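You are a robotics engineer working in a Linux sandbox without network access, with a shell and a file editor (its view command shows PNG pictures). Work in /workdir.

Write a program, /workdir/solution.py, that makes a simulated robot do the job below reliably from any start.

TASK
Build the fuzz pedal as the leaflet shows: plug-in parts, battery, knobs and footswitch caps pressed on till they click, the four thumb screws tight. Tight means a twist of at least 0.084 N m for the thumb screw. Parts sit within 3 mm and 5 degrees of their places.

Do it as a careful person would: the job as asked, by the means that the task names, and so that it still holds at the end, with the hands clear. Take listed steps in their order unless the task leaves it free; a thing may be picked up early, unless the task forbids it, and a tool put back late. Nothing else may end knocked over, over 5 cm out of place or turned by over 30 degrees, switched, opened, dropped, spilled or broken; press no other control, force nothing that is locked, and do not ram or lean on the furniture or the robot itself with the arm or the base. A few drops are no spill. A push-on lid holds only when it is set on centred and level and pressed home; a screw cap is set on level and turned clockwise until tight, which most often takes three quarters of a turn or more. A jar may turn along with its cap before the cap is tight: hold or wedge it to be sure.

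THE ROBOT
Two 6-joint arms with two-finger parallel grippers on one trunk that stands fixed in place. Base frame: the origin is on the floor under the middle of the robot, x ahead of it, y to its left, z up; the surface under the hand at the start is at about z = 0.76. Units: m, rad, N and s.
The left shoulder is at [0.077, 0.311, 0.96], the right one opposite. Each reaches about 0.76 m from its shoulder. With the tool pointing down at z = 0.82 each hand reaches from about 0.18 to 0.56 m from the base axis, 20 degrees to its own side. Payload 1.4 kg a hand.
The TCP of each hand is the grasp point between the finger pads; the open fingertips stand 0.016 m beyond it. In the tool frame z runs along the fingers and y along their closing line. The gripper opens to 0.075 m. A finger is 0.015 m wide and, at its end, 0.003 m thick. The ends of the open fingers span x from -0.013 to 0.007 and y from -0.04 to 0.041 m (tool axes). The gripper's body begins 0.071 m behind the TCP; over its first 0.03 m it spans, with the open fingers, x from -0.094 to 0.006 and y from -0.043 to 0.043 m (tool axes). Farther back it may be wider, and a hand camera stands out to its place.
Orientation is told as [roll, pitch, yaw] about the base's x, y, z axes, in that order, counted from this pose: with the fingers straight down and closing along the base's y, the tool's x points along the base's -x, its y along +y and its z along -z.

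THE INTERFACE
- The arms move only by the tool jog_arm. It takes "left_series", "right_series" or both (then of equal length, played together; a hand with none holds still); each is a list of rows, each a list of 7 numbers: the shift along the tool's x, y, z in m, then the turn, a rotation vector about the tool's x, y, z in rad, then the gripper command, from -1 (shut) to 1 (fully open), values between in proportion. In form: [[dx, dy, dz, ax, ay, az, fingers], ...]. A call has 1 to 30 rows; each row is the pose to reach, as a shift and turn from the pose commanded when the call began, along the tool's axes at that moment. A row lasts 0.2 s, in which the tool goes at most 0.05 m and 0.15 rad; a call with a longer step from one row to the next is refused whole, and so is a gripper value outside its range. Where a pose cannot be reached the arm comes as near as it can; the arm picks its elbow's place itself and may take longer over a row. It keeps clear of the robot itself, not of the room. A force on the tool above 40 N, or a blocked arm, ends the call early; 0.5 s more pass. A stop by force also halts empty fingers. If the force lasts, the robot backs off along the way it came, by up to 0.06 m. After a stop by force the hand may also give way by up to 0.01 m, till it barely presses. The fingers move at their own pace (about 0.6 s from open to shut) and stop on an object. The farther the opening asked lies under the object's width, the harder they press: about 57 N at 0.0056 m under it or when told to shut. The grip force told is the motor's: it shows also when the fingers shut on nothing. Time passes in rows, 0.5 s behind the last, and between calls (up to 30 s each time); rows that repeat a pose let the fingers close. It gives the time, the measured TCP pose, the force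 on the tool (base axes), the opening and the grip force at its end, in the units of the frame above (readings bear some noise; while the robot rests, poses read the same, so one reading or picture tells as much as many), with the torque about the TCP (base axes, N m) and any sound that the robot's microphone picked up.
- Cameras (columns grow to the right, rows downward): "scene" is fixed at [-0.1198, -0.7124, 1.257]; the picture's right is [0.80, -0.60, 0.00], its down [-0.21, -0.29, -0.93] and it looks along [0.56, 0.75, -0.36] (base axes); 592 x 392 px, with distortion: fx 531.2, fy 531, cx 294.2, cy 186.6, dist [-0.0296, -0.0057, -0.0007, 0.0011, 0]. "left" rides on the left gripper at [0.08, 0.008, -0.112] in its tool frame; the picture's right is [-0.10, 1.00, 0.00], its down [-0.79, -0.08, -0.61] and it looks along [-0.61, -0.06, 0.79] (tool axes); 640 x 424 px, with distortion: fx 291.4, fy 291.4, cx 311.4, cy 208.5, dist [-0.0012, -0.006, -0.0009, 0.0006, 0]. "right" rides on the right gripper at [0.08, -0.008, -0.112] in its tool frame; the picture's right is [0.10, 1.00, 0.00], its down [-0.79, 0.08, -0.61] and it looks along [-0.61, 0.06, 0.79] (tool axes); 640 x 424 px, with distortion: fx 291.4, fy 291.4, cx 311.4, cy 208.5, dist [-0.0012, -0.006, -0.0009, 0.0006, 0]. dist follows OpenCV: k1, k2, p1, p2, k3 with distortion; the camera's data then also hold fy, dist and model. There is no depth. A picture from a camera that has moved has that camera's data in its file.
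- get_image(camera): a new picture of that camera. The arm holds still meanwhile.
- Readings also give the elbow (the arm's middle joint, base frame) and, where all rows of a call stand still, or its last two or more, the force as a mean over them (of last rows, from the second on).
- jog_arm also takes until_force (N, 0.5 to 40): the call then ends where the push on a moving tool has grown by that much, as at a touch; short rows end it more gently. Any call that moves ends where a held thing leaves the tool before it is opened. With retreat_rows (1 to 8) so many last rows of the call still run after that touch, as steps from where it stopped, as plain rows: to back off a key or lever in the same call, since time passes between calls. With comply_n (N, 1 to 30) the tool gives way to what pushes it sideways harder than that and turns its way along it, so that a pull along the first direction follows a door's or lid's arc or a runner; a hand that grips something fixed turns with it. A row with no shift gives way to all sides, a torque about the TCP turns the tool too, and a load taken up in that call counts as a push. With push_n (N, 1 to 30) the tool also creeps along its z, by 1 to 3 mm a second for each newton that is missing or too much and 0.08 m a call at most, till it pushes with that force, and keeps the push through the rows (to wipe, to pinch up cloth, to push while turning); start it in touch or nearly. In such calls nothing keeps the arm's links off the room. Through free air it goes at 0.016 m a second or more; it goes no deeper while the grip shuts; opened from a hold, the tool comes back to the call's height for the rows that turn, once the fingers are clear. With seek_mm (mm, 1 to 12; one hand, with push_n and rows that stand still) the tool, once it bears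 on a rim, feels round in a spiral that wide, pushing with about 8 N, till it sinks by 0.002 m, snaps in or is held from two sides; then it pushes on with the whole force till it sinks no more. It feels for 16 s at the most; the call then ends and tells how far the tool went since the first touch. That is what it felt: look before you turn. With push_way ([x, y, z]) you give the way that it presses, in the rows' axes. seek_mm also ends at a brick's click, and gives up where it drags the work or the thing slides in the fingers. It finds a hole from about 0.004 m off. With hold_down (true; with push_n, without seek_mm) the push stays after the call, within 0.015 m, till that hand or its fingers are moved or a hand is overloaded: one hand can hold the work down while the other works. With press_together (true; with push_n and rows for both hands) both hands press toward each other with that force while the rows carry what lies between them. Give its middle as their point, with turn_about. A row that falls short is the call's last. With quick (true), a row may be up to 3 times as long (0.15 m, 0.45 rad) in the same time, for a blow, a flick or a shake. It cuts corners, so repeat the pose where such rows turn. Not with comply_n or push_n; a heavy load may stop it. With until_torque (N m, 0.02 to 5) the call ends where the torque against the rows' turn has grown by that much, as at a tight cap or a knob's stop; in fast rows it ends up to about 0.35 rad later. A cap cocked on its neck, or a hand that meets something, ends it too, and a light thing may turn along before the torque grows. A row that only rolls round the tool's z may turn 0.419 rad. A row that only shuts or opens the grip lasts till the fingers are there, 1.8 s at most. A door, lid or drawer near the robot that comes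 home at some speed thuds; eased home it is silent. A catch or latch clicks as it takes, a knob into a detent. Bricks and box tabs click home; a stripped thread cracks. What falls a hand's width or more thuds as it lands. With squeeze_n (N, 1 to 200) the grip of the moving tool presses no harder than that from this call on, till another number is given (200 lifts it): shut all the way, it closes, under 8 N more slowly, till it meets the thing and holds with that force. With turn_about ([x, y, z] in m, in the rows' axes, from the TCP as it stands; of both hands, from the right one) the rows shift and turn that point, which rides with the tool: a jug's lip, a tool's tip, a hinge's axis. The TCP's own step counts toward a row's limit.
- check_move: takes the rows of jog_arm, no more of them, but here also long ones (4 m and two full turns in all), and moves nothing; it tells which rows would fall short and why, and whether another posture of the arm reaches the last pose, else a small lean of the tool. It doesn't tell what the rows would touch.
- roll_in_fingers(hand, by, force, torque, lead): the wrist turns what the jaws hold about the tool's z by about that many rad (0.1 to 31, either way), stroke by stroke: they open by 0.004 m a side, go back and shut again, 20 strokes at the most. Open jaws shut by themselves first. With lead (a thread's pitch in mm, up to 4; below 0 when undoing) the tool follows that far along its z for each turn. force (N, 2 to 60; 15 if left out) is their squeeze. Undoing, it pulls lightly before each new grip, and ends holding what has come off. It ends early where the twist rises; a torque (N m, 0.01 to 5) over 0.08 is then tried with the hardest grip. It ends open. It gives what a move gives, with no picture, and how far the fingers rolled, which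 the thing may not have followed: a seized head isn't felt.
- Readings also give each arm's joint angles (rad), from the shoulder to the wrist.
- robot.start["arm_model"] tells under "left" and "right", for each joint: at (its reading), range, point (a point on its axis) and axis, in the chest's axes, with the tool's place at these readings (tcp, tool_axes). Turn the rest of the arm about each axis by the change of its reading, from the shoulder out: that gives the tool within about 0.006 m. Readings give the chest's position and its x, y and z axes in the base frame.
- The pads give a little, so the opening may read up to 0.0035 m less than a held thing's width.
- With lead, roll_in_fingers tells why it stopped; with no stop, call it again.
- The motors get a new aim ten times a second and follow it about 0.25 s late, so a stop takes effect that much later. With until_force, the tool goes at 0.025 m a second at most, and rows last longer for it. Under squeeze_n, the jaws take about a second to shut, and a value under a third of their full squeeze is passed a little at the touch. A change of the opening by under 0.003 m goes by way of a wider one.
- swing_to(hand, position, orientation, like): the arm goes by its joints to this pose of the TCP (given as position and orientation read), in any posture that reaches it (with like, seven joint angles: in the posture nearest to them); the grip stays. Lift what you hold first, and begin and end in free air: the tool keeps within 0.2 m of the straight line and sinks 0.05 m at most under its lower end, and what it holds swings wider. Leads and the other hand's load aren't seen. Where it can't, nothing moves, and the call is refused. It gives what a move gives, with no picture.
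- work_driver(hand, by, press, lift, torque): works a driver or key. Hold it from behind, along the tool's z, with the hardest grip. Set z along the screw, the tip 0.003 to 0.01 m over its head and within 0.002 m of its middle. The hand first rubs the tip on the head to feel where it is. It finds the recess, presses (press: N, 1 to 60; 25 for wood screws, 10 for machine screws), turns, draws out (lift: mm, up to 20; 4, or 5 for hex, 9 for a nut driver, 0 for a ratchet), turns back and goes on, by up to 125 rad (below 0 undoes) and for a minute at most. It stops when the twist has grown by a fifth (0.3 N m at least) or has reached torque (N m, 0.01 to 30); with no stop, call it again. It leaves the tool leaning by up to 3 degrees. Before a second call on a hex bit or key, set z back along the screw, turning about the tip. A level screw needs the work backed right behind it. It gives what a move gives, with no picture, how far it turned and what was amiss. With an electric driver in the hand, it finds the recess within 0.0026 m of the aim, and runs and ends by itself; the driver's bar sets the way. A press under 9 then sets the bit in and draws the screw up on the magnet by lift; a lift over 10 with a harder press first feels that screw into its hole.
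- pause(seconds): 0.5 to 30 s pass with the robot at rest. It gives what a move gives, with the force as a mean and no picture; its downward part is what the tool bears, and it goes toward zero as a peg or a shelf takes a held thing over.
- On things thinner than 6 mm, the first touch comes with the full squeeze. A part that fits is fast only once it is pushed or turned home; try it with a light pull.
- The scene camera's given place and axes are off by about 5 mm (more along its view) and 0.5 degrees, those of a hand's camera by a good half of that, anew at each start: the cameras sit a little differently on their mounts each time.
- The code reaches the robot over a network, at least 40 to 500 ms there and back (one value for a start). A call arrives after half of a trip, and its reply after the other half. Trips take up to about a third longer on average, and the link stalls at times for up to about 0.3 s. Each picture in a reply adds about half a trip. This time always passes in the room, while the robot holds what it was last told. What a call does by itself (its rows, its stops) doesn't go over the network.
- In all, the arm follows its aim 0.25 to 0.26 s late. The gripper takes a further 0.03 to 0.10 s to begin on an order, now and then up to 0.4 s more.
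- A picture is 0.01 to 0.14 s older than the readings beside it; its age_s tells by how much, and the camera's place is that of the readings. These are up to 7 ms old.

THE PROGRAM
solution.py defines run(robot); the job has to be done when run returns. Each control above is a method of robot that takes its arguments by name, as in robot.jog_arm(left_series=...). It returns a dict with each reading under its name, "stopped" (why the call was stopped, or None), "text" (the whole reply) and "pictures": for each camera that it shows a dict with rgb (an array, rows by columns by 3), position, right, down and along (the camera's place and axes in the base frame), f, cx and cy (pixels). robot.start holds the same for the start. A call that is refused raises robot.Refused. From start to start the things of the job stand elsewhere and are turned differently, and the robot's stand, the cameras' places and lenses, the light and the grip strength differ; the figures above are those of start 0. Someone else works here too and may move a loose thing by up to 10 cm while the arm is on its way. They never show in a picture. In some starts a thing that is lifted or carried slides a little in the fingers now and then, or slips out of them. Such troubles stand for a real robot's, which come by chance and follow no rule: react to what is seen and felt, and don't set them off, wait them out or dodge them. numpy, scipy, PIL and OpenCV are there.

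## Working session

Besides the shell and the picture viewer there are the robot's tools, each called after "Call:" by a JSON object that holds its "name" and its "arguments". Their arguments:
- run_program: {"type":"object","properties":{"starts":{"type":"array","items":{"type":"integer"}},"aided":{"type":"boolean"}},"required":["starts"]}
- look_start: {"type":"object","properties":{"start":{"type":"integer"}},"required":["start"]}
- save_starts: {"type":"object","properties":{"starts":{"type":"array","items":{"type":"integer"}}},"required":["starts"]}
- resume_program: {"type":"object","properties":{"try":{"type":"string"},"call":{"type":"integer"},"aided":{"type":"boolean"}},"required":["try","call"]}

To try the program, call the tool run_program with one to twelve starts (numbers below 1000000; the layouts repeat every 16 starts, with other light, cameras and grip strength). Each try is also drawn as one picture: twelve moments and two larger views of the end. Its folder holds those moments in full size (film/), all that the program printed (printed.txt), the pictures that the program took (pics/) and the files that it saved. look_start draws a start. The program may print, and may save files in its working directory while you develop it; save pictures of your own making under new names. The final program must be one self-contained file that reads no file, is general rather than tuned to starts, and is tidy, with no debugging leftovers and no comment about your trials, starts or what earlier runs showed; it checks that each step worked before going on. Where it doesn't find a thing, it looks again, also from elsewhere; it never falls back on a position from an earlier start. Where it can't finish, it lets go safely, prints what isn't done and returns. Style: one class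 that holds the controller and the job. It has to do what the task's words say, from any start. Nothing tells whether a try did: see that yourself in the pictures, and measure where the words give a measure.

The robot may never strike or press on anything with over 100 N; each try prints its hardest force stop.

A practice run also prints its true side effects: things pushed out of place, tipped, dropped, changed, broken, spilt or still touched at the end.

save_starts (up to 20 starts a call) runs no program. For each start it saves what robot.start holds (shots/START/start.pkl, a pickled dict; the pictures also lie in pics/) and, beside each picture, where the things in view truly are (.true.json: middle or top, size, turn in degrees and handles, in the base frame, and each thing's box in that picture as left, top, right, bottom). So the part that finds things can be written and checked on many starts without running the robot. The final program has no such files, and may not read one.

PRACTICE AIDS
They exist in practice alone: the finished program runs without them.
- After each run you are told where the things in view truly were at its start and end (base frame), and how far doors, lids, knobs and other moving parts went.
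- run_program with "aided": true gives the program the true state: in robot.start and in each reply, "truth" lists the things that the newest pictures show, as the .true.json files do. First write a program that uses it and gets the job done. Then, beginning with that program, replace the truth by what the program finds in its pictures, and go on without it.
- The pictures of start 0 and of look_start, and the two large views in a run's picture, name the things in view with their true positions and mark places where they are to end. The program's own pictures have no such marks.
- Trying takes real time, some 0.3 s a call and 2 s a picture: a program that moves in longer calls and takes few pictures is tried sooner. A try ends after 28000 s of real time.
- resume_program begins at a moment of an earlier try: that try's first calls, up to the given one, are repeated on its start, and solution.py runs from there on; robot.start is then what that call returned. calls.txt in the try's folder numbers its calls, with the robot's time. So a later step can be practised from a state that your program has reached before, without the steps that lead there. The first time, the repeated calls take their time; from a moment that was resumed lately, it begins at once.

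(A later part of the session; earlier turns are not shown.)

```bash
cd /workdir/dev; ls ../cache | tr '\n' ' '; cat > u2.py <<'E'
from t9 import *
ims=[]
for S in (0,3,5,11):
    b=pickle.load(open(f'/workdir/cache/{S}right.pkl','rb')); b.shapes=make_shapes(); reshape(b); T=aligned(b,S,'right')
    for u in [u for u in T if u['name']=='knob']:
        c=u['centre']; vs=sorted([v for v in b.views if inside(v,project(v,c),30)],key=lambda v:np.linalg.norm(v.pose[:3,3]-c))
        for v in vs[:2]:
            p=project(v,c); r=0.02*v.focal[0]/np.linalg.norm(c-v.pose[:3,3]); x0,y0,x1,y1=np.r_[p-r,p+r].astype(int).clip(0)
            im=cv2.resize(np.clip(v.rgb[y0:y1,x0:x1,::-1],0,255).astype(np.uint8),(240,240),interpolation=cv2.INTER_CUBIC)[::-1,::-1].copy()
            cv2.putText(im,f"{S} {u['yaw']:.0f} d{np.linalg.norm(c-v.pose[:3,3])*1000:.0f}",(2,14),0,0.5,(255,255,255)); ims.append(im)
tile(ims,6,'/workdir/v/u2.png')
E
python3 u2.py; python3 -c "
from truth import truth
for S in range(16): print(S,[(t['name'][:2],[int(c*1000) for c in t['centre']],int(t['yaw']),t['tilt']) for t in truth(S) if t['name'] in('knob','screw','cap','panel') and (t['tilt']>2 or t['name']=='panel' or (t['name']=='screw' and t['centre'][2]<0.7955))], [int(t['yaw']) for t in truth(S) if t['name']=='knob'], len([t for t in truth(S) if t['name'] in('knob','screw','cap')]))"
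```

```text
0left.pkl 0right.pkl 10left.pkl 10right.pkl 11left.pkl 11right.pkl 12left.pkl 12right.pkl 13left.pkl 13right.pkl 14left.pkl 14right.pkl 15left.pkl 15right.pkl 1left.pkl 1right.pkl 2left.pkl 2right.pkl 3left.pkl 3right.pkl 4left.pkl 4right.pkl 5left.pkl 5right.pkl 6left.pkl 6right.pkl 7left.pkl 7right.pkl 8left.pkl 8right.pkl 9left.pkl 9right.pkl 0 [('pa', [589, -217, 805], -93, 0), ('sc', [465, -253, 795], 28, 0)] [-93, -43, 7] 7
1 [('pa', [606, -218, 805], -90, 0), ('sc', [475, -133, 795], -81, 0), ('sc', [465, -177, 795], -8, 0)] [-90, -40, 10] 7
2 [('pa', [606, -218, 805], -90, 0)] [-90, -40, 10] 7
3 [('pa', [606, -218, 805], -90, 0), ('sc', [463, -221, 795], 92, 0)] [-90, -40, 10] 7
4 [('pa', [633, -212, 805], -91, 0), ('sc', [503, -152, 795], 180, 0), ('sc', [497, -224, 795], 167, 0), ('sc', [490, -277, 795], 72, 0)] [-91, -41, 9] 8
5 [('pa', [593, -210, 805], -89, 0)] [-89, -39, 11] 7
6 [('pa', [606, -218, 805], -90, 0), ('sc', [474, -258, 795], 172, 0)] [-90, -40, 10] 7
7 [('pa', [600, -216, 805], -89, 0)] [-89, -39, 11] 7
8 [('pa', [606, -218, 805], -90, 0), ('sc', [467, -206, 795], 27, 0)] [-90, -40, 10] 8
9 [('pa', [606, -218, 805], -90, 0)] [-90, -40, 10] 7
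10 [('pa', [603, -210, 805], -88, 0), ('sc', [467, -227, 795], 59, 0)] [-88, -38, 12] 7
11 [('pa', [596, -208, 805], -90, 0)] [-90, -40, 10] 7
12 [('pa', [606, -218, 805], -90, 0)] [-90, -40, 10] 7
13 [('pa', [602, -214, 805], -90, 0), ('sc', [476, -178, 795], 49, 0), ('sc', [460, -215, 795], -158, 0), ('sc', [461, -300, 795], -162, 0)] [-90, -40, -99] 7
14 [('pa', [606, -218, 805], -90, 0), ('sc', [465, -202, 795], -128, 0)] [-90, -40, 10] 7
15 [('pa', [606, -218, 805], -90, 0), ('sc', [476, -208, 795], -11, 0)] [-90, -40, 10] 7
```

View /workdir/v/u2.png

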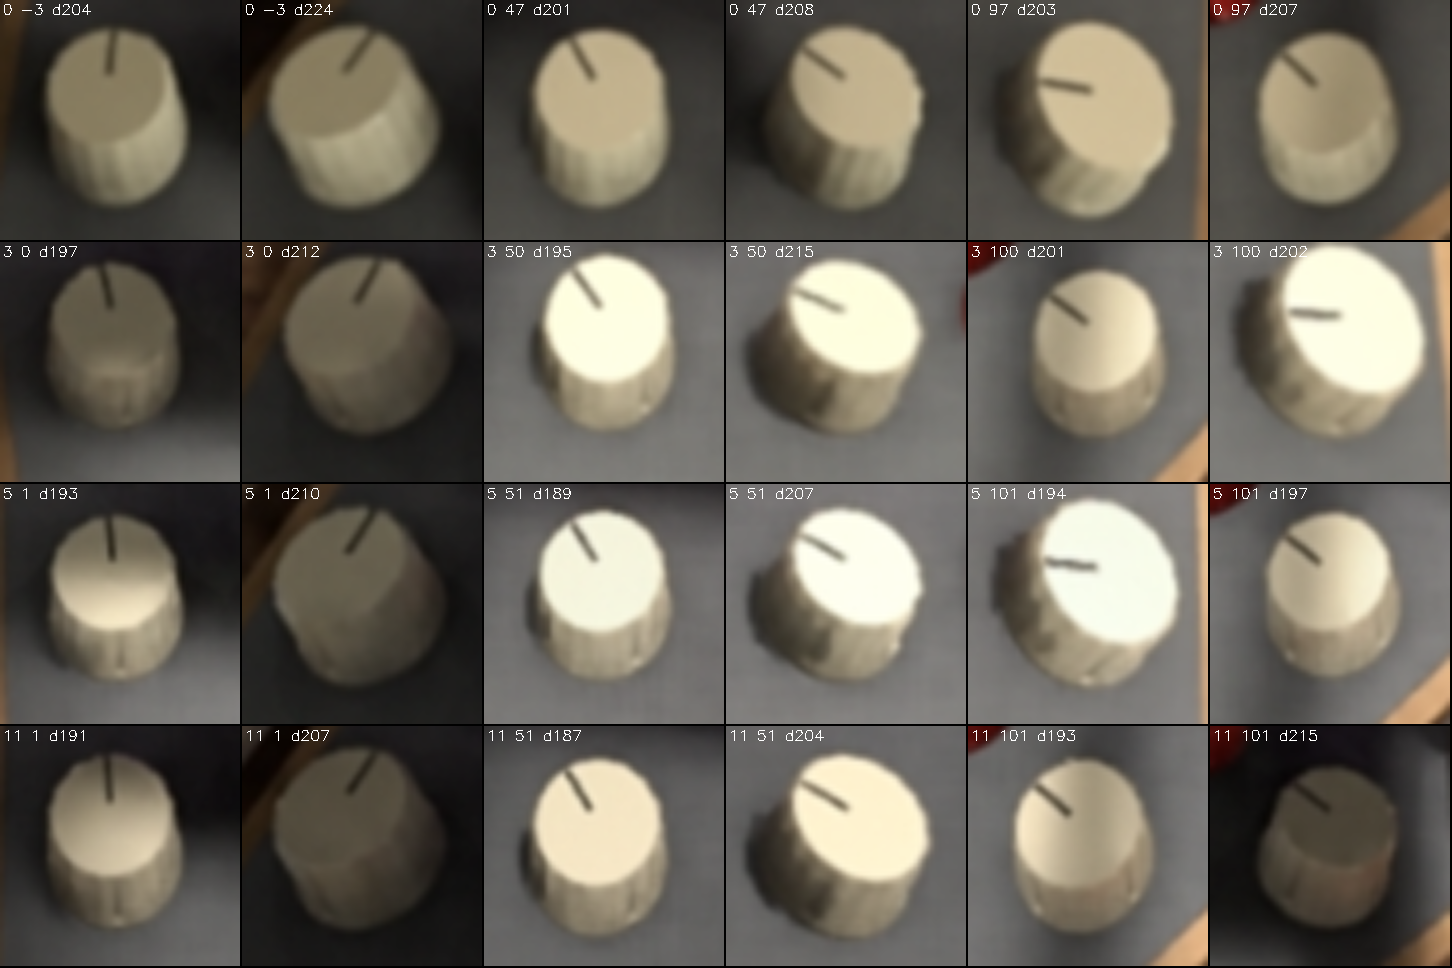

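```bash
cd /workdir/dev; cat > u3.py <<'E'
from t9 import *
ims=[]
for S in (0,4,13,8):
    b=pickle.load(open(f'/workdir/cache/{S}right.pkl','rb')); b.shapes=make_shapes(); reshape(b); T=aligned(b,S,'right'); tray=b.T['panel tray']
    print(S,ps(tray.pose),[(u['name'][:2],(apply(inverse(tray.pose),u['centre'])*1000).round().astype(int).tolist()) for u in T if u['name'] in('screw','knob','cap','panel')])
    v=b.views[-4]; ims.append(overlay(b,v,[],scale=1.5,gam=0.7))
tile(ims,2,'/workdir/v/u3.png')
E
python3 u3.py
```

```text
0 [ 551.9  -215.76  785.08] yaw -3.2 tilt 0.0 [('pa', [43, 0, 19]), ('sc', [-86, 71, 10]), ('sc', [-86, 23, 10]), ('sc', [-79, -43, 9]), ('sc', [-86, -73, 10]), ('kn', [-47, 72, 8]), ('kn', [-47, 0, 8]), ('kn', [-47, -73, 8])]
4 [ 576.11 -217.89  785.81] yaw -1.2 tilt 0.0 [('pa', [50, 0, 19]), ('sc', [-81, 59, 9]), ('sc', [-80, 24, 10]), ('sc', [-86, -13, 9]), ('sc', [-92, -66, 9]), ('kn', [-41, 72, 8]), ('kn', [-40, 0, 8]), ('kn', [-40, -72, 8]), ('ca', [-41, 36, 5])]
13 [ 546.59 -213.44  784.34] yaw -0.8 tilt 0.0 [('pa', [50, 0, 19]), ('sc', [-78, 72, 10]), ('sc', [-76, 36, 9]), ('sc', [-92, -1, 9]), ('sc', [-91, -86, 9]), ('kn', [-39, 72, 8]), ('kn', [-40, 0, 8]), ('kn', [-88, -42, 8])]
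8 [ 541.65 -216.83  784.79] yaw 1.0 tilt 0.0 [('pa', [50, 0, 19]), ('sc', [-79, 72, 10]), ('sc', [-89, 12, 9]), ('sc', [-79, -24, 10]), ('sc', [-79, -72, 10]), ('kn', [-40, 72, 8]), ('kn', [-40, 0, 8]), ('kn', [-40, -72, 8]), ('ca', [-40, 36, 5])]
```

View /workdir/v/u3.png

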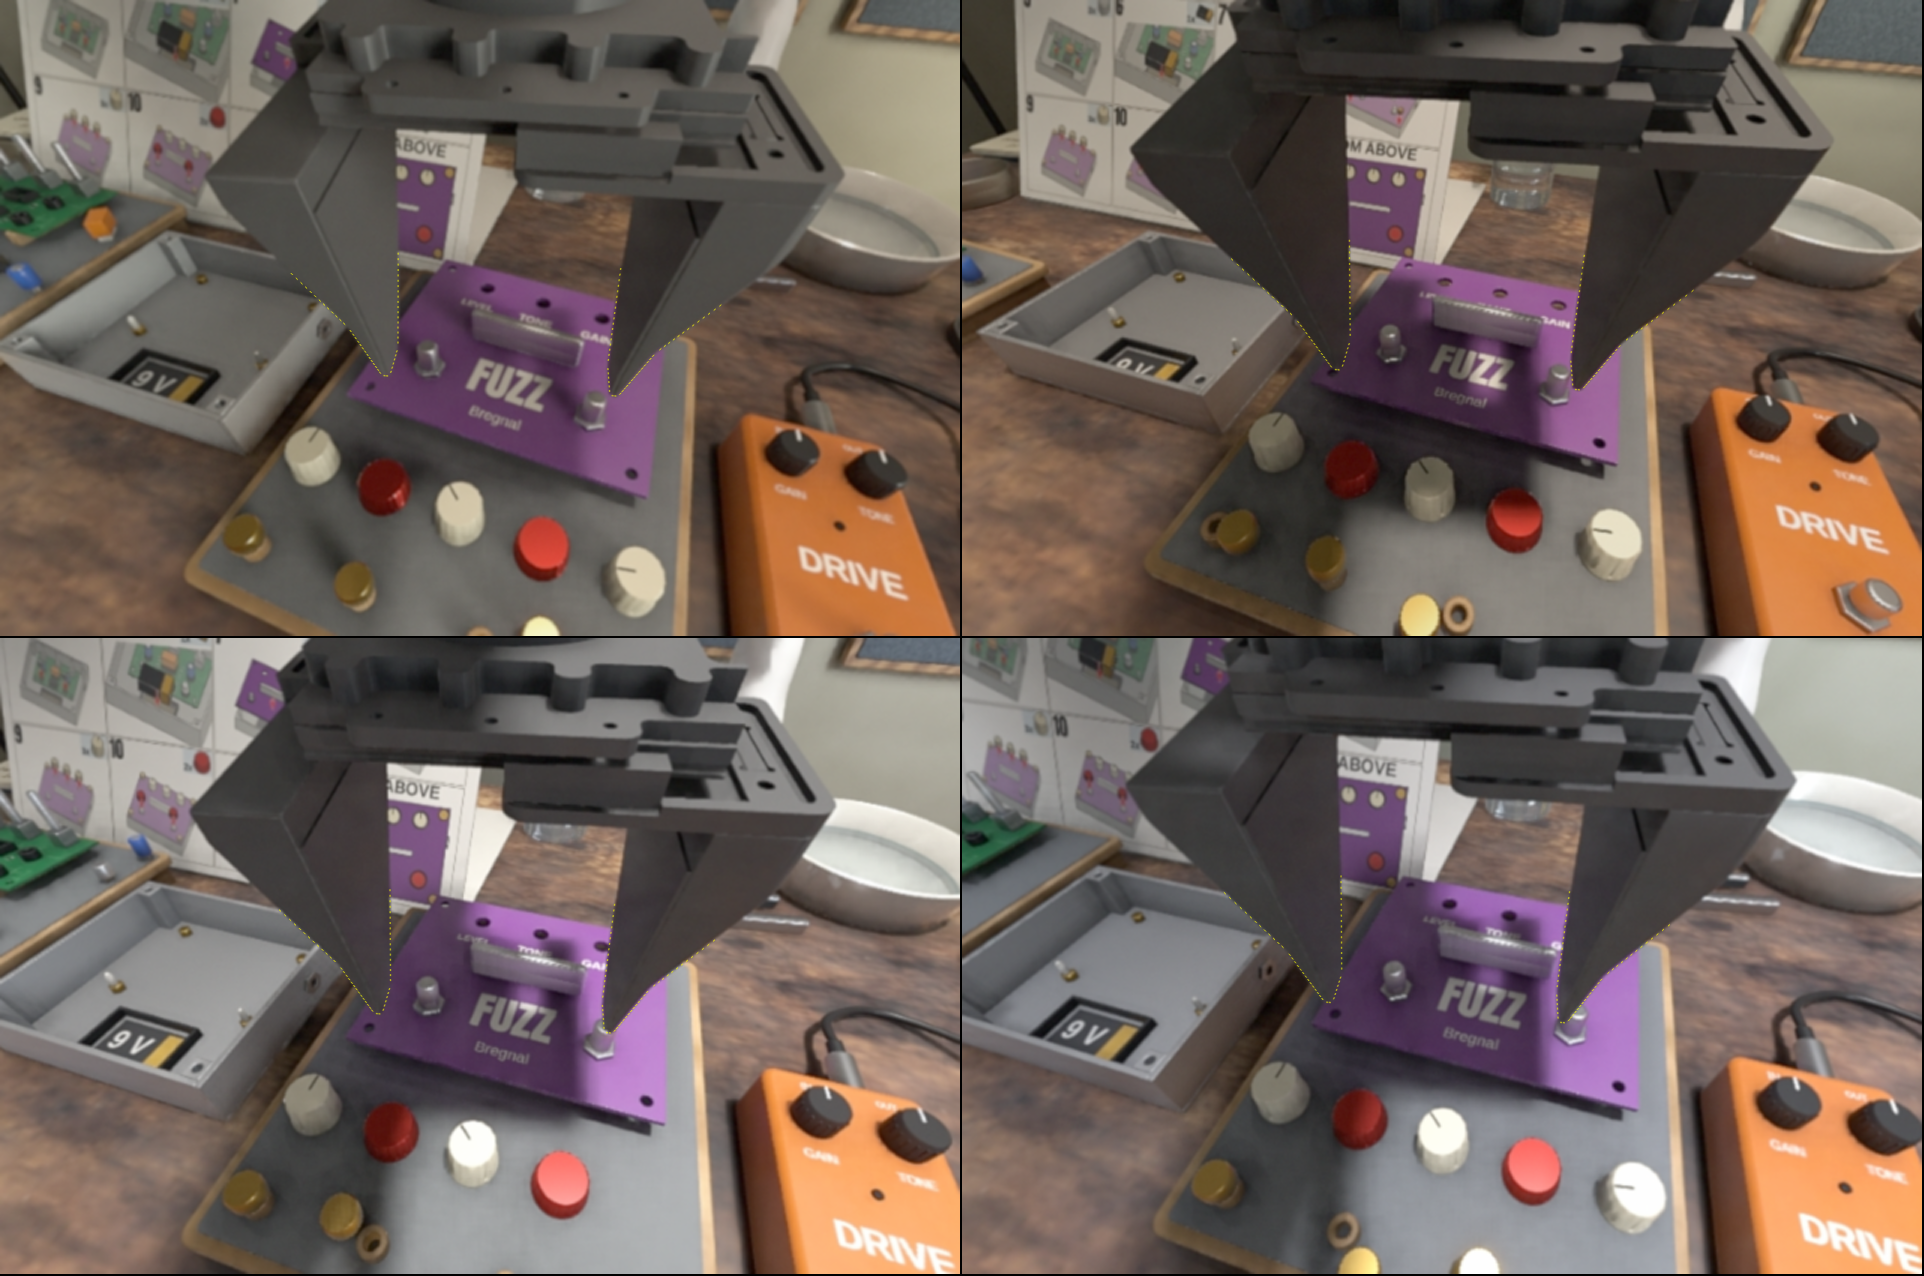

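```bash
cd /workdir/dev; cp -r ../src ../src_bak_018; cat > e1.py <<'E'
from ed import *
sub('c_kit','''def enclosure_shape():''','''def panel_tray_shape():
    return make_shape(tray_parts() + [part for y in (-72, -24, 24, 72) for part in cylinder(-79.5, y, 4.8, 0, 9.6)])


def enclosure_shape():''','"panel tray": make_shape(tray_parts())','"panel tray": panel_tray_shape()')
sub('g_handle','''                  for corners in thing.shape.corners]
        for points in sorted''','''                  for corners in thing.shape.corners]
        solids += [apply(hand.tray.pose, NEIGHBOURS * (1, np.sign(hand.arm.base[1]), 1)) for hand in self.hands
                   if hand.tray.pose is not None]
        for points in sorted''')
sub('c_const','''BENCHES =''','''# The space beside a tray's outer edge, where other things stand.
NEIGHBOURS = np.array(list(itertools.product((-0.12, 0.15), (0.112, 0.25), (-0.026, 0.04))))
BENCHES =''')
cut('e_find','    def find_outline(',None,'''    def find_outline(self, thing, view, middle, half, yaws):
        """Finds one of the large things, which all lie about level, by its outline."""
        level = frame((*middle, self.table.pose[2, 3] + DECKS[thing.name]))
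        rows = self.dependence(view, level[:3, 3]) - self.dependence(self.table, level[:3, 3])
        spreads = np.sqrt(np.diag(rows @ self.covariance @ rows.T))
        plate = thing.shape.colours[0] is not None
        askew = 0.05 if not plate else 0.2 if thing.pose is None else 4
        rough = plate or spreads[2] > 4 * MM
        xs, ys = (np.arange(-each, each + MM, 5 * MM) for each in half)
        steps = np.array([(x, y, z, 0, 0, 0) for x in xs for y in ys for z in ((-0.025, 0, 0.025) if rough else (0,))])
        picture = self.free_tints(view, thing) if plate else None
        rated = []
        for yaw in yaws:
            pose = level @ frame(rotation=about_z(yaw))
            marks = seen_marks(view, thing.shape, pose, [], bold=True, margin=-200)
            if len(marks.index):
                scores = edge_agreement(marks, pose[:3, 3], steps, 6 if rough else 3).sum(1)
                for share, worth in ((0.85, 1), (1.2, -1)) * plate:
                    pixels = project(view, apply(pose, thing.shape.points[marks.index[::3]] * share) + steps[:, None, :3])
                    scores += sample(picture.any_tint, pixels).sum(1) * worth * 2
                rated += [(scores[index], nudged(pose, steps[index])) for index in np.argsort(-scores)[:2]]
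        covariance = doubt(4, spreads[2] / MM * 0.7 + 0.7 + 6 * plate, spreads[3:5].max() / DEG + 0.2 + askew + plate, 3.5)
        fits = [match([(view, self.blockers(view, thing, pose[:3, 3]))], thing.shape, pose, covariance)
                for _, pose in sorted(rated, key=lambda pair: -pair[0])[:10 if plate else 5]]
        fit = max(fits, key=lambda each: each.merit, default=None)
        if fit is None or fit.count < 60 or fit.support < least_support(thing) + (-0.06 if plate else 0.03):
            return False
        self.put(thing, self.table, frame((*fit.pose[:2, 3], level[2, 3]), about_z(yaw_of(fit.pose))),
                 doubt(100, 15 if plate else 0.3, askew, 20))
        if thing.name not in LANDMARKS:
            fit.information, fit.pull = fit.information / 20, fit.pull / 20
        self.take_in(view, thing, fit)
        return True

    def read_pointer(self, knob, views, most=180):
        """Turns the knob's estimate, by that many degrees at most, till its x axis runs along the dark line on its top."""
        yaws, asides = np.arange(-most, most, 0.5) * DEG, np.arange(-12, 13) * 0.2 * MM
        lines = np.array(list(itertools.product(np.linspace(3, 8, 11) * MM, asides, knob.shape.high[2:])))
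        points = apply(knob.pose, lines @ about_z(-yaws))
        scores = np.zeros(len(yaws))
        for view in views:
            light = np.log(sample(view.rgb, project(view, points)).mean(2) + 8).reshape(len(yaws), -1, len(asides)).mean(1)
            dark = np.minimum(light[:, :-14], light[:, 14:]) - light[:, 7:-7]
            scores += (dark * np.exp(-0.5 * np.square(asides[7:-7] / MM))).max(1)
        if scores.max() > 0.08 * len(views):
            knob.anchor = knob.anchor @ frame(rotation=about_z(yaws[scores.argmax()]))
            self.refresh()
        return scores.max() > 0.08 * len(views)
''')
E
python3 e1.py; cat > u4.py <<'E'
from t9 import *
for S in range(16):
    b=pickle.load(open(f'/workdir/cache/{S}right.pkl','rb')); b.shapes=make_shapes(); reshape(b); T=aligned(b,S,'right'); tray=b.T['panel tray']; out=[]
    for u in [u for u in T if u['name']=='knob']:
        t=b.add('knob'); c=b.candidates(t,b.views,u['centre'][:2],(0.015,0.015)); f=c[0]; b.put(t,b.table,f.pose,f.doubt); p=u['centre']
        vs=sorted([v for v in b.views if inside(v,project(v,p),30) and len(seen_marks(v,t.shape,t.pose,b.blockers(v,t,p)).index)>0.45*len(t.shape.points)],key=lambda v:np.linalg.norm(v.pose[:3,3]-p))[:3]
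        ok=b.read_pointer(t,vs); e=[wrap(yaw_of(t.pose)/DEG-u['yaw'],360)]
        for v in vs: ok&=b.read_pointer(t,[v],15); e.append(wrap(yaw_of(t.pose)/DEG-u['yaw'],360))
        out.append(f'{ok} {v3(e)}' if 0 else f'{int(ok)} '+str(np.round(e,1)))
    print(S,*out)
E
python3 u4.py
```

```text
0 1 [1.  1.5 3.  1. ] 1 [-0.   1.5  2.  -2. ] 1 [-1.6 -0.6 -1.6 -4.1]
1 1 [1.6 0.6 1.6 3.6] 1 [ 0.6 -0.9 -1.9  5.6] 1 [-0.3 -0.8 -0.3 -0.3]
2 1 [ 0.3  0.3  2.3 -0.7] 1 [ 2.4  2.4  4.9 -1.6] 1 [ 1.   1.5 -1.5  2. ]
3 1 [-0.8 -2.8  1.2  0.2] 1 [-0.6 -2.6  1.4 -1.1] 1 [-1.   0.5 -1.  13.5]
4 1 [ 1.8 -0.7 -0.2  2.3] 1 [-0.5  1.   2.  -2.5] 1 [-1.4  3.1 -1.4 -1.9]
5 1 [ 0.8  0.3  1.3 -1.2] 1 [-2.  -0.   0.5 -3.5] 1 [-0.3  0.2 -0.3  5.7]
6 1 [ 0.2  1.7  2.2 -4.3] 1 [ 1.7  4.2  3.7 -0.3] 1 [-1.4 -0.9 -3.9  1.6]
7 1 [ 1.9  1.9  0.9 -0.1] 1 [-0.4  2.1  2.1 -0.4] 1 [-0.3  0.2 -2.8 -0.3]
8 1 [ 0.3  0.3 -2.2  3.8] 1 [-0.8 -2.9  0.7 -3.4] 1 [-0.3 -3.3  3.2  2.2]
9 1 [ 0.3  2.8  0.8 -0.2] 1 [-0.1  1.9  1.9 -5.1] 1 [ 1.   0.  -1.5  3.5]
10 1 [-0.2  0.3 -0.2  1.8] 1 [-0.6  1.4  1.9 -5.6] 1 [-0.3 -0.3 -0.3 -3.3]
11 1 [ 1.  -1.   1.5  0.5] 1 [-1.8  0.7 -0.3 -4.3] 1 [-2.  -2.  -2.  -2.5]
12 1 [ 0.9  0.4 -1.1  2.4] 1 [-0.5  1.5  0.  -5.5] 1 [ 0.7  2.7 -3.8 10.2]
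13 1 [ 0.6 -0.9  0.1  1.1] 1 [-1.4  0.6 -1.4 -3.9] 1 [ 1.5 -1.   4.  -7. ]
14 1 [-0.2 -0.2  0.3  2.3] 1 [ 1.1 -0.9  1.1  3.6] 1 [-1.5 -1.  -3.   0.5]
15 1 [1.4 0.9 1.9 1.4] 1 [ 0.2  3.2  2.2 -2.8] 1 [-1.5  1.5 -1.  -4.5]
```

```bash
cd /workdir/runs; grep -n -B4 "slipped\|stopped on" 018_start[01]/log.txt | cut -c1-190 | head -70
```

```text
018_start0/log.txt-95- 329 sits False [3.3 181.1 -11.5][1.1 1.5 26.4]
018_start0/log.txt-96- 329 plan chip direct contact [0.0 0.0 10.4] w 10.7 lean 2 2
018_start0/log.txt-97- 337 gripped 9.6 pre: chip s0.62 n50 u6.9 calls 8
018_start0/log.txt-98- 338   !! stopped in row 3 (left hand): the held thing left the tool; the commanded pose is now the measured one stopped in row 3 (left hand): the held thing left the t
018_start0/log.txt:99:Setback: the chip has slipped out of the fingers.
--
018_start1/log.txt-184- 575 sits False [132.4 165.0 8.6][-0.3 -1.1 -1.3]
018_start1/log.txt-185- 575 plan chip direct contact [-0.4 0.0 11.1] w 19.7 lean 1 0
018_start1/log.txt-186- 581 gripped 21.8 pre: chip s0.65 n37 u2.9 calls 6
018_start1/log.txt-187- 582   !! stopped in row 9 (left hand): the held thing left the tool; the commanded pose is now the measured one stopped in row 9 (left hand): the held thing left the 
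018_start1/log.txt:188:Setback: the chip has slipped out of the fingers.
--
018_start1/log.txt-329-1094 sits False [133.6 162.6 9.0][-0.0 2.2 168.6]
018_start1/log.txt-330-1094 plan transistor direct contact [0.0 0.0 12.0] w 9.5 lean 2 1
018_start1/log.txt-331-1106 gripped 9.9 pre: transistor s0.65 n34 u3.0 calls 12
018_start1/log.txt-332-1107   !! stopped in row 8 (left hand): the held thing left the tool; the commanded pose is now the measured one stopped in row 8 (left hand): the held thing left the 
018_start1/log.txt:333:Setback: the transistor has slipped out of the fingers.
--
018_start1/log.txt-339-1139 sits False [140.5 166.1 8.2][-1.3 -2.3 -157.0]
018_start1/log.txt-340-1139 plan transistor direct contact [0.0 0.0 12.0] w 9.5 lean 1 1
018_start1/log.txt-341-1146 gripped 10.4 pre: transistor s0.65 n36 u2.7 calls 7
018_start1/log.txt-342-1147   !! stopped in row 7 (left hand): the held thing left the tool; the commanded pose is now the measured one stopped in row 7 (left hand): the held thing left the 
018_start1/log.txt:343:Setback: the transistor has slipped out of the fingers.
--
018_start1/log.txt-345-1159 sits False [147.1 166.0 7.8][-0.8 -2.5 -143.3]
018_start1/log.txt-346-1159 plan transistor direct contact [0.0 0.0 11.8] w 9.5 lean 7 7
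018_start1/log.txt-347-1167 gripped 10.7 pre: transistor s0.60 n38 u8.1 calls 8
018_start1/log.txt-348-1168   !! stopped in row 5 (left hand): the held thing left the tool; the commanded pose is now the measured one stopped in row 5 (left hand): the held thing left the 
018_start1/log.txt:349:Setback: the transistor has slipped out of the fingers.
018_start1/log.txt:350:1168 GIVE UP the transistor has slipped out of the fingers
--
018_start1/log.txt-361-1216 cand transistor 8 s0.38 c0.34 [506.2 256.9 779.1] t0 [5, 5, 4]
018_start1/log.txt-362-1216 plan transistor direct contact [0.0 0.0 12.0] w 9.5 lean 1 1
018_start1/log.txt-363-1223 gripped 10.4 pre: transistor s0.61 n39 u2.4 calls 7
018_start1/log.txt-364-1224   !! stopped in row 9 (left hand): the held thing left the tool; the commanded pose is now the measured one stopped in row 9 (left hand): the held thing left the 
018_start1/log.txt:365:Setback: the transistor has slipped out of the fingers.
--
018_start1/log.txt-367-1238 plan transistor direct contact [0.0 0.0 12.0] w 9.5 lean 0 1
018_start1/log.txt-368-1247 gripped 10.5 pre: transistor s0.63 n35 u4.5 calls 9
018_start1/log.txt-369-1249 lifted 10.5 transistor unseen [-2.2 -0.0 24.1]
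018_start1/log.txt-370-1250   !! stopped in row 5 (left hand): the held thing left the tool; the commanded pose is now the measured one stopped in row 5 (left hand): the held thing left the 
018_start1/log.txt:371:Setback: the left arm was stopped on its way.
--
018_start1/log.txt-373-1263 sits False [141.7 208.6 7.0][0.1 -0.6 63.7]
018_start1/log.txt-374-1263 plan transistor direct contact [0.0 0.0 12.0] w 9.5 lean 0 1
018_start1/log.txt-375-1272 gripped 11.0 pre: transistor s0.64 n34 u2.2 calls 9
018_start1/log.txt-376-1273   !! stopped in row 6 (left hand): the held thing left the tool; the commanded pose is now the measured one stopped in row 6 (left hand): the held thing left the 
018_start1/log.txt:377:Setback: the transistor has slipped out of the fingers.
```

```bash
cd /workdir/runs; for n in transistor chip capacitor relay battery; do echo "== $n"; grep -h -A1 "===== $n" 01[5-8]_*/log.txt | grep cand | cut -c6-70 | tr '\n' ';' | sed 's/cand [a-z]* //g'; echo; done
```

```text
== transistor
7 s0.24 c0.51 [484.4 146.9 805.8] t179 [6, 6, 6];4 s0.29 c0.32 [558.0 217.2 805.2] t179 [4, 4, 3];18 s0.48 c0.46 [483.7 269.5 782.3] t1 [18, 18, 12;3 s0.34 c0.08 [494.9 184.8 785.1] t86 [1, 1, 0];25 s0.67 c0.60 [501.5 241.1 782.6] t1 [24, 24, 13;22 s0.60 c0.58 [501.0 137.4 783.6] t3 [22, 9, 9];23 s0.52 c0.64 [476.7 182.0 782.5] t3 [23, 22, 22;16 s0.51 c0.42 [541.4 167.3 778.9] t0 [16, 16, 15;21 s0.49 c0.65 [421.3 240.1 783.8] t2 [20, 20, 19;21 s0.56 c0.47 [460.4 119.4 783.0] t2 [21, 21, 18;16 s0.48 c0.37 [514.3 107.3 781.1] t3 [16, 15, 12;18 s0.50 c0.47 [516.7 179.1 780.1] t2 [18, 17, 15;
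== chip
18 s0.38 c0.72 [558.2 144.8 787.8] t70 [11, 9, 7];25 s0.70 c0.47 [493.4 185.6 783.4] t4 [25, 25, 25];34 s0.47 c0.84 [658.6 259.0 780.9] t3 [34, 34, 34];24 s0.43 c0.71 [627.1 263.4 781.9] t0 [23, 23, 23];35 s0.50 c0.83 [591.7 278.1 785.5] t0 [35, 35, 35];28 s0.52 c0.66 [480.1 120.5 792.7] t1 [26, 8, 7];
== capacitor
29 s0.53 c0.86 [558.3 99.4 804.3] t179 [29, 16, 16;22 s0.45 c0.90 [592.8 265.4 802.9] t177 [21, 17, 1;27 s0.56 c0.68 [471.4 224.4 783.3] t2 [27, 26, 26];39 s0.69 c0.71 [586.3 104.8 781.6] t3 [39, 39, 39];31 s0.65 c0.65 [569.2 85.7 784.0] t3 [31, 31, 26];35 s0.61 c0.73 [622.0 101.5 784.6] t0 [35, 35, 34];32 s0.49 c0.74 [474.1 106.4 789.4] t88 [32, 32, 31;34 s0.66 c0.70 [566.4 152.8 783.8] t1 [34, 34, 34];33 s0.73 c0.65 [534.1 288.5 784.4] t1 [33, 33, 32];32 s0.68 c0.60 [581.7 116.3 786.6] t2 [32, 32, 31];40 s0.78 c0.73 [484.8 272.1 784.7] t2 [40, 40, 40];34 s0.63 c0.72 [621.5 274.0 783.6] t0 [33, 32, 24];
== relay
53 s0.59 c0.66 [626.3 101.6 794.6] t89 [51, 47, 41];45 s0.73 c0.48 [634.6 108.2 782.6] t2 [45, 45, 45];58 s0.77 c0.66 [551.4 123.5 781.5] t3 [58, 58, 58];64 s0.74 c0.65 [595.5 100.8 782.1] t1 [64, 64, 64];63 s0.73 c0.73 [430.7 281.1 783.7] t4 [62, 62, 62];69 s0.71 c0.71 [553.0 138.0 783.4] t1 [69, 69, 69];
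== battery
-5 s0.40 c0.38 [493.6 201.2 790.4] t15 [-8, -14, -15;-31 s0.23 c0.01 [512.8 251.9 779.6] t0 [-36, -37, -6;75 s0.63 c0.46 [550.8 226.1 780.8] t4 [75, 7, -15];61 s0.65 c0.48 [541.7 218.3 780.9] t1 [59, 54, 47];67 s0.70 c0.37 [479.0 267.7 782.0] t1 [50, 12, 11];56 s0.62 c0.44 [530.2 224.0 780.0] t1 [55, 9, 8];
```

```bash
cd /workdir/dev; cat > e2.py <<'E'
from ed import *
sub('c_kit','((0, 0.9, 8.5), (12.7, 23.4, 8.5), "xy")','((0, 0, 8.5), (12.7, 24.3, 8.5), "xy")')
sub('c_const','LEAST_MERIT, LEAST_TINTED = 8.0, 0.22','LEAST_MERIT, LEAST_TINTED = 10.0, 0.25\nSCREW_PITCH, SCREW_TWIST = 0.7, 0.13')
sub('d_belief','self.enclosure = self.add("enclosure")','self.pedal = self.enclosure = self.add("enclosure")')
sub('g_handle','''        self.take_in(views[-1], thing, fits[0])
        return True''','''        self.take_in(views[-1], thing, fits[0])
        return thing.name != "knob" or tilt_of(thing.pose) > 60 * DEG or self.read_pointer(thing, views)''',
'if not -4.5 * MM < hand.width - grip.width < 2.5 * MM:','if not -4 * MM < hand.width - grip.width < 0.5 * MM:')
cut('g_handle','    def enter(self',"    def press_home(",'''    def enter(self, hand, seat):
        """Lowers the held part into its seat, trying again close by where it meets the rim; tells whether it clicked."""
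        thing = hand.held
        self.travel(hand, self.hold_over(hand, seat, seat.depth + 12 * MM))
        self.aim(hand, seat)
        self.line_up(hand, seat, seat.depth + 4 * MM)
        for offset in PECKS[:seat.tries]:
            self.aim(hand, seat)
            stuck = self.miss(seat, thing)[2] < seat.depth - MM
            if not stuck:
                self.line_up(hand, seat, seat.depth + 1.8 * MM, offset)
            self.glide(hand, self.hold_over(hand, seat, seat.depth - 4 * MM, offset), pace=0.001, learning=0)
            if self.miss(seat, thing)[2] > seat.depth - seat.bite and self.press(hand, thing.pose[:3, 3], seat.nudges):
                return True
            if stuck or self.miss(seat, thing)[2] < seat.depth - seat.bite:
                if not seat.forces:
                    return False
                if self.press(hand, thing.pose[:3, 3], seat.forces):
                    return True
                if stuck:
                    return False
            self.glide(hand, shifted(hand.pose, UP * 4 * MM), pace=0.002, learning=0)
        raise Setback(f"the {thing.name} does not go in")

    def press(self, hand, point, forces):
        """Presses down on the point with each of the forces in turn, till there is a click; tells whether there was."""
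        snaps = self.snaps
        for force in forces:
            self.push(hand, point, -np.outer([force - 2, force, force], UP))
            if self.snaps > snaps or hand.adrift:
                break
        self.push(hand, point, -np.outer([8, 8, 1, 1] if self.snaps > snaps else [1, 1], UP))
        return self.snaps > snaps

''')
sub('g_handle','''        thing, snaps = seat.thing, self.snaps
        top =''','''        thing = seat.thing
        top =''','self.press(hand, apply(hand.pose, FINGERTIPS), seat.force, snaps)','self.press(hand, apply(hand.pose, FINGERTIPS), [*seat.forces, 34])')
cut('h_job','    def find_plate(','    def survey(','''    def find_plate(self, hand):
        """Finds the board or the panel, on its tray or else on the table."""
        plate, side = hand.plate, np.sign(hand.arm.base[1])
        spots = [(0.58, 0.2 * side), (0.56, 0.12 * side), (0.56, 0.28 * side), (0.4, 0.2 * side), (0.4, 0.04 * side)]
        if plate.pose is not None:
            spots.insert(0, plate.pose[:2, 3].copy())
        for x, y in spots:
            view, = self.tour(hand, [self.raised(hand, frame((max(x - 0.13, 0.3), y, 0.955), TOOL_DOWN))])
            if self.find_outline(plate, view, (x, y), (0.1, 0.1), np.arange(0, 360, 7.5) * DEG):
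                return
        raise Setback(f"the {plate.name} is not to be seen")

    def find_pedal(self, hand, near):
        """Finds the enclosure, or the panel once that covers it, somewhere about this point of the table."""
        for bearing in (0, 30, -30):
            view, = self.tour(hand, [self.viewpoint(hand, np.array([*near, TABLE_HEIGHT + 0.01]), bearing * DEG, 0.22)])
            if self.find_outline(self.pedal, view, near, (0.11, 0.11), np.arange(-32, 33, 4) * DEG):
                self.tour(hand, self.viewpoints(hand, self.pedal, 2), self.pedal)
                return
        raise Setback("the enclosure is not to be seen")

    def sees(self, hand, thing):
        """Whether one of the large things is about where it was."""
        return any(self.measure(self.tour(hand, [tool])[0], thing) for tool in self.viewpoints(hand, thing, 2))

''')
sub('h_job','''        loose = [thing for thing in hand.parts if thing.pose is None or thing.pose[0, 3] > tray.pose[0, 3] - 0.11]
        for thing in loose:
            thing.pose = None
        for thing in loose:
''','''        rest = DECKS[plate.name] - plate.local[2, 3]
        if abs(rest) < 6 * MM:
            self.absorb(plate, self.table, shifted(plate.local, UP * rest), np.diag([0, 0, 2 / MM ** 2, 0, 0, 0]))
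        for thing in hand.parts:
''','''        """Finds the hand's tray and the parts that are still on it."""
        tray = hand.tray
        middle = hand.plate.pose[:3, 3] - (0.05, 0, 0.013) if tray.pose is None else tray.pose[:3, 3].copy()
''','''        """Finds the hand's tray and the parts on it."""
        plate, tray = hand.plate, hand.tray
        self.find_plate(hand)
        middle = np.r_[plate.pose[:2, 3] - (0.05, 0), TABLE_HEIGHT + DECKS[tray.name]]
''','''            if not self.measure(self.tour(hand, self.viewpoints(hand, thing, 1))[0], thing):
''','''            if not self.sees(hand, thing):
''','self.find_enclosure(hand, (0.56','self.find_pedal(hand, (0.56',
'''            grip = self.plan(hand, thing, [seat.base.pose @ place for place in seat.places])
''','''            grip = self.plan(hand, thing, [seat.base.pose @ place for place in seat.places], allowed)
''','''        thing = seat.thing
        for attempt in range(4):
            grip =''','''        thing, tools = seat.thing, grips_for(seat.name).poses
        allowed = (thing.name != "screw") | (tools[:, 2, 2] < -0.9999) & (np.linalg.norm(tools[:, :2, 3], axis=1) < 0.1 * MM)
        for attempt in range(4):
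            grip =''')
cut('h_job','    def sits(',None,'''    def sits(self, hand, seat, height):
        """Looks whether the part is in its seat, at most that high over it."""
        self.loosen(seat.thing, doubt(0.5, 1, 1, 1))
        seen = [self.measure(view, seat.thing) for view in self.tour(hand, self.viewpoints(hand, seat.thing, 2))]
        miss = self.miss(seat, seat.thing)
        return any(seen) and np.linalg.norm(miss[:2]) < 2.2 * MM and -2 * MM < miss[2] < height and np.linalg.norm(miss[3:5]) < 9 * DEG

    def lay(self, hand, seat):
        """Lays the board or the panel into the enclosure."""
        self.enter(hand, seat)
        self.glide(hand, self.hold_over(hand, seat, -2 * MM), pace=0.002, learning=0)
        self.let_go(hand, seat.base)
        if not self.sits(hand, seat, 1.5 * MM):
            raise Setback(f"the {seat.name} does not lie flat in its place")

    def plug(self, hand, seat):
        """Presses a part into its seat till it clicks."""
        clicked = self.enter(hand, seat)
        self.let_go(hand, seat.base)
        if not (clicked or self.press_home(hand, seat) or self.sits(hand, seat, seat.depth) and self.press_home(hand, seat)):
            raise Setback(f"the {seat.name} does not click")
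        self.put(seat.thing, seat.base, seat.base.pose @ seat.place, doubt(0.3, 0.3, 0.5, 1))

    def screw(self, hand, seat):
        """Sets a thumb screw into its hole and turns it tight."""
        raise Setback("no screws yet")

    def recover(self, hand):
        """Frees the hand after a setback: what it still holds is set down on the table."""
        thing = hand.held
        if thing is not None and thing is not self.enclosure and hand.width > hand.held_width - 2.5 * MM:
            self.glide(hand, shifted(hand.pose, UP * 0.02), pace=0.005, learning=0)
            spot = self.free_spot(hand, self.height_maps(), thing.shape.reach)
            turned = np.arctan2(*(spot - hand.arm.base[:2])[::-1]) - np.arctan2(*(thing.pose[:3, 3] - hand.arm.base)[1::-1])
            rotation = about_z(turned) @ thing.pose[:3, :3]
            self.set_down(hand, frame((*spot, self.table.pose[2, 3] - (thing.shape.skin @ rotation[2]).min()), rotation))
            return
        if thing is not None:
            drop = self.ground(thing.pose[None, :3, 3], thing)[0] - apply(thing.pose, thing.shape.skin)[:, 2].min()
            self.put(thing, self.table, shifted(thing.pose, UP * drop), doubt(4, 3, 2, 5))
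        hand.held = None
        self.relax(hand, min(hand.width + 7 * MM, WIDEST))
        self.glide(hand, shifted(hand.pose, UP * 0.02), pace=0.005)

    def check_pedal(self, hand, seat):
        """After a setback: makes sure where the pedal stands, and that the board has not come up."""
        if not self.sees(hand, self.pedal):
            self.find_pedal(hand, self.pedal.pose[:2, 3].copy())
        if np.linalg.norm(self.pedal.pose[:2, 3] - BENCHES[hand.side]) > 0.04 and self.pedal is self.enclosure:
            self.fetch_enclosure(hand)
        if seat.base is self.left.plate:
            self.loosen(seat.base, doubt(1, 2.5, 1.5, 0.5))
            if not self.sits(hand, self.board_seat, 1.5 * MM):
                seat.base.fitted = False
                self.install(hand, self.board_seat)

    def install(self, hand, seat):
        """Fits one part, starting over after each setback."""
        spare = [thing for thing in [hand.plate, *hand.parts] if thing.name == seat.name and not thing.fitted]
        seat.thing = min(spare, key=lambda thing: np.inf if thing.pose is None else thing.pose[0, 3])
        for attempt in range(ATTEMPTS):
            try:
                if attempt:
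                    self.recover(hand)
                    self.check_pedal(hand, seat)
                self.locate(hand, seat.thing)
                self.take(hand, seat)
                seat.way(hand, seat)
                seat.thing.fitted = True
                return
            except Setback as setback:
                print(f"Setback: {setback}.")
                reason = setback
        raise reason

    def seats(self, name, base, spots, yaws, depth, play):
        """Where parts go: spots in the base and the depth from the first touch in mm, turns and their play in degrees."""
        way, nudges, forces, bite, tries = (
            (self.lay, (3,), (), 2.6, 12) if name in DECKS else (self.screw, (4,), (), 1.2, 12) if name == "screw"
            else (self.plug, (7, 10, 13, 16), (7, 10, 13, 16, 20, 24, 28), 2.6, 6))
        return [Record(name=name, base=base, places=[frame(np.array(spot) * MM, about_z(yaw * DEG)) for yaw in yaws],
                       depth=depth * MM, play=play, way=way, nudges=nudges, forces=forces, bite=bite * MM, tries=tries, thing=None)
                for spot in spots]

    def prepare(self):
        box, board, panel, around = self.enclosure, self.left.plate, self.right.plate, range(0, 360, 15)
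        self.board_seat, = self.seats("board", box, [(19, 0, 12.2)], [0], 7.8, 0.4)
        self.inner = ([self.board_seat]
                      + self.seats("capacitor", board, [(0.7, -31, 0), (0.7, 31, 0)], around, 5.4, 6)
                      + self.seats("chip", board, [(-22.3, 0, 0)], [0, 180], 5.4, 1.2)
                      + self.seats("relay", board, [(0.7, 0, 0)], [0, 180], 5.4, 1.2)
                      + self.seats("transistor", board, [(-22.3, -31, 0), (-22.3, 31, 0)], around, 5.4, 6)
                      + self.seats("battery", box, [(-36.5, 0, 5)], [0], 5, 0.8))
        self.outer = (self.seats("panel", box, [(0, 0, 37)], [0], 16.9, 0.3)
                      + self.seats("screw", panel, [(x, y, -9.6) for x, y in ((-51, -64.5), (51, 64.5), (51, -64.5), (-51, 64.5))], around, 9.6, 6)
                      + self.seats("knob", panel, [(41.6, y, 2) for y in (36, 0, -36)], [0], 12.9, 1.2)
                      + self.seats("cap", panel, [(-29.8, y, 9) for y in (42.1, -42.1)], around, 7.4, 6))

    def cover(self):
        """From now on the panel is what shows where the pedal is."""
        self.pedal = self.right.plate
        self.attach(self.pedal, self.table)
        self.attach(self.enclosure, self.pedal)
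''')
sub('c_const','VIEWS_KEPT = 8','VIEWS_KEPT, ATTEMPTS = 8, 5')
E
python3 e2.py; grep -n "ATTEMPTS\|find_enclosure" ../src/*.py | cut -c1-120
```

```text
../src/c_const.py:15:VIEWS_KEPT, ATTEMPTS = 8, 5
../src/h_job.py:170:        for attempt in range(ATTEMPTS):
```

```bash
cd /workdir/dev; cat > e3.py <<'E'
from ed import *
sub('d_belief','self.snaps = 0','self.clicked = False','self.snaps += "snap"','self.clicked |= "snap"')
cut('g_handle','    def aim(self',"    def press_home(",'''    def aim(self, hand, seat):
        """Looks at the held part and at what it goes into."""
        self.check_hold(hand)
        landmark = seat.base if self.pedal is self.enclosure else self.pedal
        if not self.views[-1].fits.get(id(landmark), Record(taken=False)).taken:
            raise Setback(f"the {landmark.name} is not where it was")

    def enter(self, hand, seat):
        """Lowers the held part into its seat and presses it there; where it meets the rim, it tries again close by."""
        thing, self.clicked = hand.held, False
        self.travel(hand, self.hold_over(hand, seat, seat.depth + 12 * MM))
        self.aim(hand, seat)
        self.line_up(hand, seat, seat.depth + 4 * MM)
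        for offset in PECKS[:seat.tries]:
            self.aim(hand, seat)
            stuck = self.miss(seat, thing)[2] < seat.depth - MM
            if not stuck:
                self.line_up(hand, seat, seat.depth + 1.8 * MM, offset)
            self.glide(hand, self.hold_over(hand, seat, seat.depth - 4 * MM, offset), pace=0.001, learning=0)
            if self.miss(seat, thing)[2] > seat.depth - seat.bite:
                self.press(hand, thing.pose[:3, 3], seat.nudges)
            if not self.clicked and (stuck or self.miss(seat, thing)[2] < seat.depth - seat.bite):
                if not seat.forces:
                    return
                self.glide(hand, shifted(hand.pose, -UP * (self.miss(seat, thing)[2] + 2 * MM)), pace=0.002, learning=0)
                self.press(hand, thing.pose[:3, 3], seat.forces)
            if self.clicked or stuck:
                return
            self.glide(hand, shifted(hand.pose, UP * 4 * MM), pace=0.002, learning=0)
        raise Setback(f"the {thing.name} does not go in")

    def press(self, hand, point, forces):
        """Presses down on the point with each of the forces in turn, till there is a click, and eases off."""
        for force in forces:
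            if not self.clicked and not self.push(hand, point, -np.outer([force - 2, force, force], UP))["stopped"]:
                continue
            break
        self.push(hand, point, -np.outer([8, 8, 1, 1] if self.clicked else [1, 1], UP))

''')
sub('g_handle','''        for force in forces:
            if not self.clicked and not self.push(hand, point, -np.outer([force - 2, force, force], UP))["stopped"]:
                continue
            break
''','''        for force in forces:
            if self.clicked or self.push(hand, point, -np.outer([force - 2, force, force], UP))["stopped"]:
                break
''','''        clicked = self.press(hand, apply(hand.pose, FINGERTIPS), [*seat.forces, 34])
''','''        self.press(hand, apply(hand.pose, FINGERTIPS), [*seat.forces, 34])
''','''        return clicked''','''        return self.clicked''')
sub('h_job','''        clicked = self.enter(hand, seat)
''','''        self.enter(hand, seat)
''','if not (clicked or','if not (self.clicked or','if seat.base is self.left.plate:','if seat.base is self.left.plate and self.pedal is self.enclosure:',
'self.seats("knob", panel, [(41.6, y, 2) for y in (36, 0, -36)]','self.seats("knob", board, [(22.6, y, 26.8) for y in (36, 0, -36)]')
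sub('/workdir/dev/tr.py',"""wrapm('sits',lambda b,r,n,seat,h:say(b,'sits',r,mi(b,seat,seat.thing)) if getattr(seat,'place',None) is not None else None)""",
"""wrapm('sits',lambda b,r,n,h,seat,hh:(say(b,'sits',r,mi(b,seat,seat.thing),' ; '.join(fs(v,seat.thing) for v in b.views[-2:])),snap(b,'sits',[seat.thing],2)))
wrapm('read_pointer',lambda b,r,n,t,*a:say(b,'pointer',r,round(yaw_of(t.pose)/DEG,1)))""",
"round(np.linalg.norm(f[-1]))","round(np.linalg.norm(f[-1])),")
s=open('tr.py').read().replace('round(np.linalg.norm(f[-1])),,','round(np.linalg.norm(f[-1])),'); open('tr.py','w').write(s)
E
python3 e3.py; cat > x9.py <<'E'
from tr import *
START=int(os.getcwd().split('start')[-1].split('_')[0]) if 'start' in os.getcwd() else 0
def go(b,seats,h,out):
    for i,s in enumerate(seats):
        if s.thing is not None and s.thing.fitted: continue
        say(b,'=====',s.name,i,f'cpu {time.process_time():.0f}'); n=N(b)
        try: b.install(h,s); out.append(f'{s.name[:4]} {N(b)-n}')
        except Setback as e:
            say(b,'GIVE UP',e); out.append(f'{s.name} FAILED')
            if s.name in DECKS: raise
            b.recover(h); s.thing.fitted=True
        if s.name=='panel': b.cover()
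        checkpoint(b,s.name)
def roll(b,h,seat,**k):
    r=b.robot.roll_in_fingers(hand=h.side,**k); b.note(r); h.adrift=True
    say(b,'ROLL',k,mi(b,seat,h.held),v3(h.force),round(h.width*1000,1),'J6',round(h.joints[5],2),'t',r['clock'],'|',extra_text(r),'|',{k:v for k,v in r.items() if not k.startswith(('left','right','chest','text','pict','clock'))}); return r
def screw(b,h,seat):
    k=sum(t.fitted for t in b.known('screw'))
    if k%2==0: b.enter(h,seat)
    else:
        S.seat=seat; S.detail=True
        b.travel(h,b.hold_over(h,seat,seat.depth+12*MM)); b.aim(h,seat); b.line_up(h,seat,seat.depth+4*MM); b.aim(h,seat); b.line_up(h,seat,seat.depth+1.8*MM)
        b.glide(h,b.hold_over(h,seat,seat.depth-2*MM),pace=0.001,learning=0)
        r=b.jog(h,[h.command]*3,push_n=6,seek_mm=3); say(b,'SEEK',mi(b,seat,h.held),v3(h.force))
    b.press(h,h.held.pose[:3,3],(5,))
    b.look(h); snap(b,'scr',[h.held,seat.base],3)
    for by in (6,20,20,20):
        r=roll(b,h,seat,by=by,force=15,torque=0.13,lead=0.7)
        b.look(h); snap(b,'scr',[h.held,seat.base],3)
        if re.search('tight|twist r|torque r',r['text']) and by>6: break
    b.let_go(h,seat.base); b.sits(h,seat,2*MM)
P.screw=screw
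prog.ATTEMPTS=2
def run(robot):
    b=PedalBuilder(Logged(robot)); out=[]
    try:
        b.prepare(); b.survey(b.left); b.fetch_enclosure(b.left); checkpoint(b,'prepared')
        if START in (0,3,9,10): go(b,b.inner,b.left,out)
        else:
            go(b,b.inner[:1],b.left,out); b.survey(b.right); b.fetch_enclosure(b.right); checkpoint(b,'right'); go(b,b.outer,b.right,out)
    except Setback as e: say(b,'SETBACK',e); out.append(str(e)); checkpoint(b,'setback')
    print(*out,sep=', ')
E
sed -i 's/keep={k:b.__dict__.pop(k) for k in list(b.__dict__) if callable(b.__dict__\[k\])}/keep={}/' runner.py
sed -i 's/from x6 import/from x9 import/' ../solution.py; cat ../solution.py
cat > u5.py <<'E'
from x9 import *
r=Replay('/workdir/runs/018_start2'); b=PedalBuilder(r); b.prepare()
try: b.survey(b.left)
except Done as e: print(e)
freeze(b,'/tmp/a.pkl'); b=thaw('/tmp/a.pkl'); print(b.inner[0].way, ps(b.left.plate.pose), ps(b.table.pose))
E
python3 u5.py
```

```text
import sys
sys.path.insert(0,'/workdir/dev')
from x9 import run
   2 outline board True [622.35 168.49 792.01] yaw -1.9 tilt 0.0
  16 outline parts tray True [572.28 175.82 785.87] yaw 0.1 tilt 0.0
  16 cand battery 84 s0.66 c0.58 [546.6 229.6 786.3] t4 [83, 74, 72]
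  16 cand relay 65 s0.78 c0.67 [549.5 128.2 786.4] t2 [65, 65, 65]
  16 cand capacitor 26 s0.51 c0.65 [565.3 88.4 786.1] t1 [26, 25, 24]
  16 cand capacitor 22 s0.45 c0.63 [619.6 104.6 785.6] t1 [22, 18, 18]
  16 cand chip 7 s0.56 c0.58 [653.0 262.6 786.7] t0 [6, 6, 6]
  16 cand transistor 26 s0.54 c0.62 [499.0 245.4 788.1] t5 [17, 17, 14]
  16 cand transistor 17 s0.57 c0.33 [499.8 142.3 786.7] t1 [17, 7, 7]
<bound method PedalBuilder.lay of <prog.PedalBuilder object at 0x7f8c8052aad0>> [628.39 176.45 796.56] yaw 0.2 tilt 0.2 [450.    -0.   759.66] yaw -0.0 tilt 0.0
```

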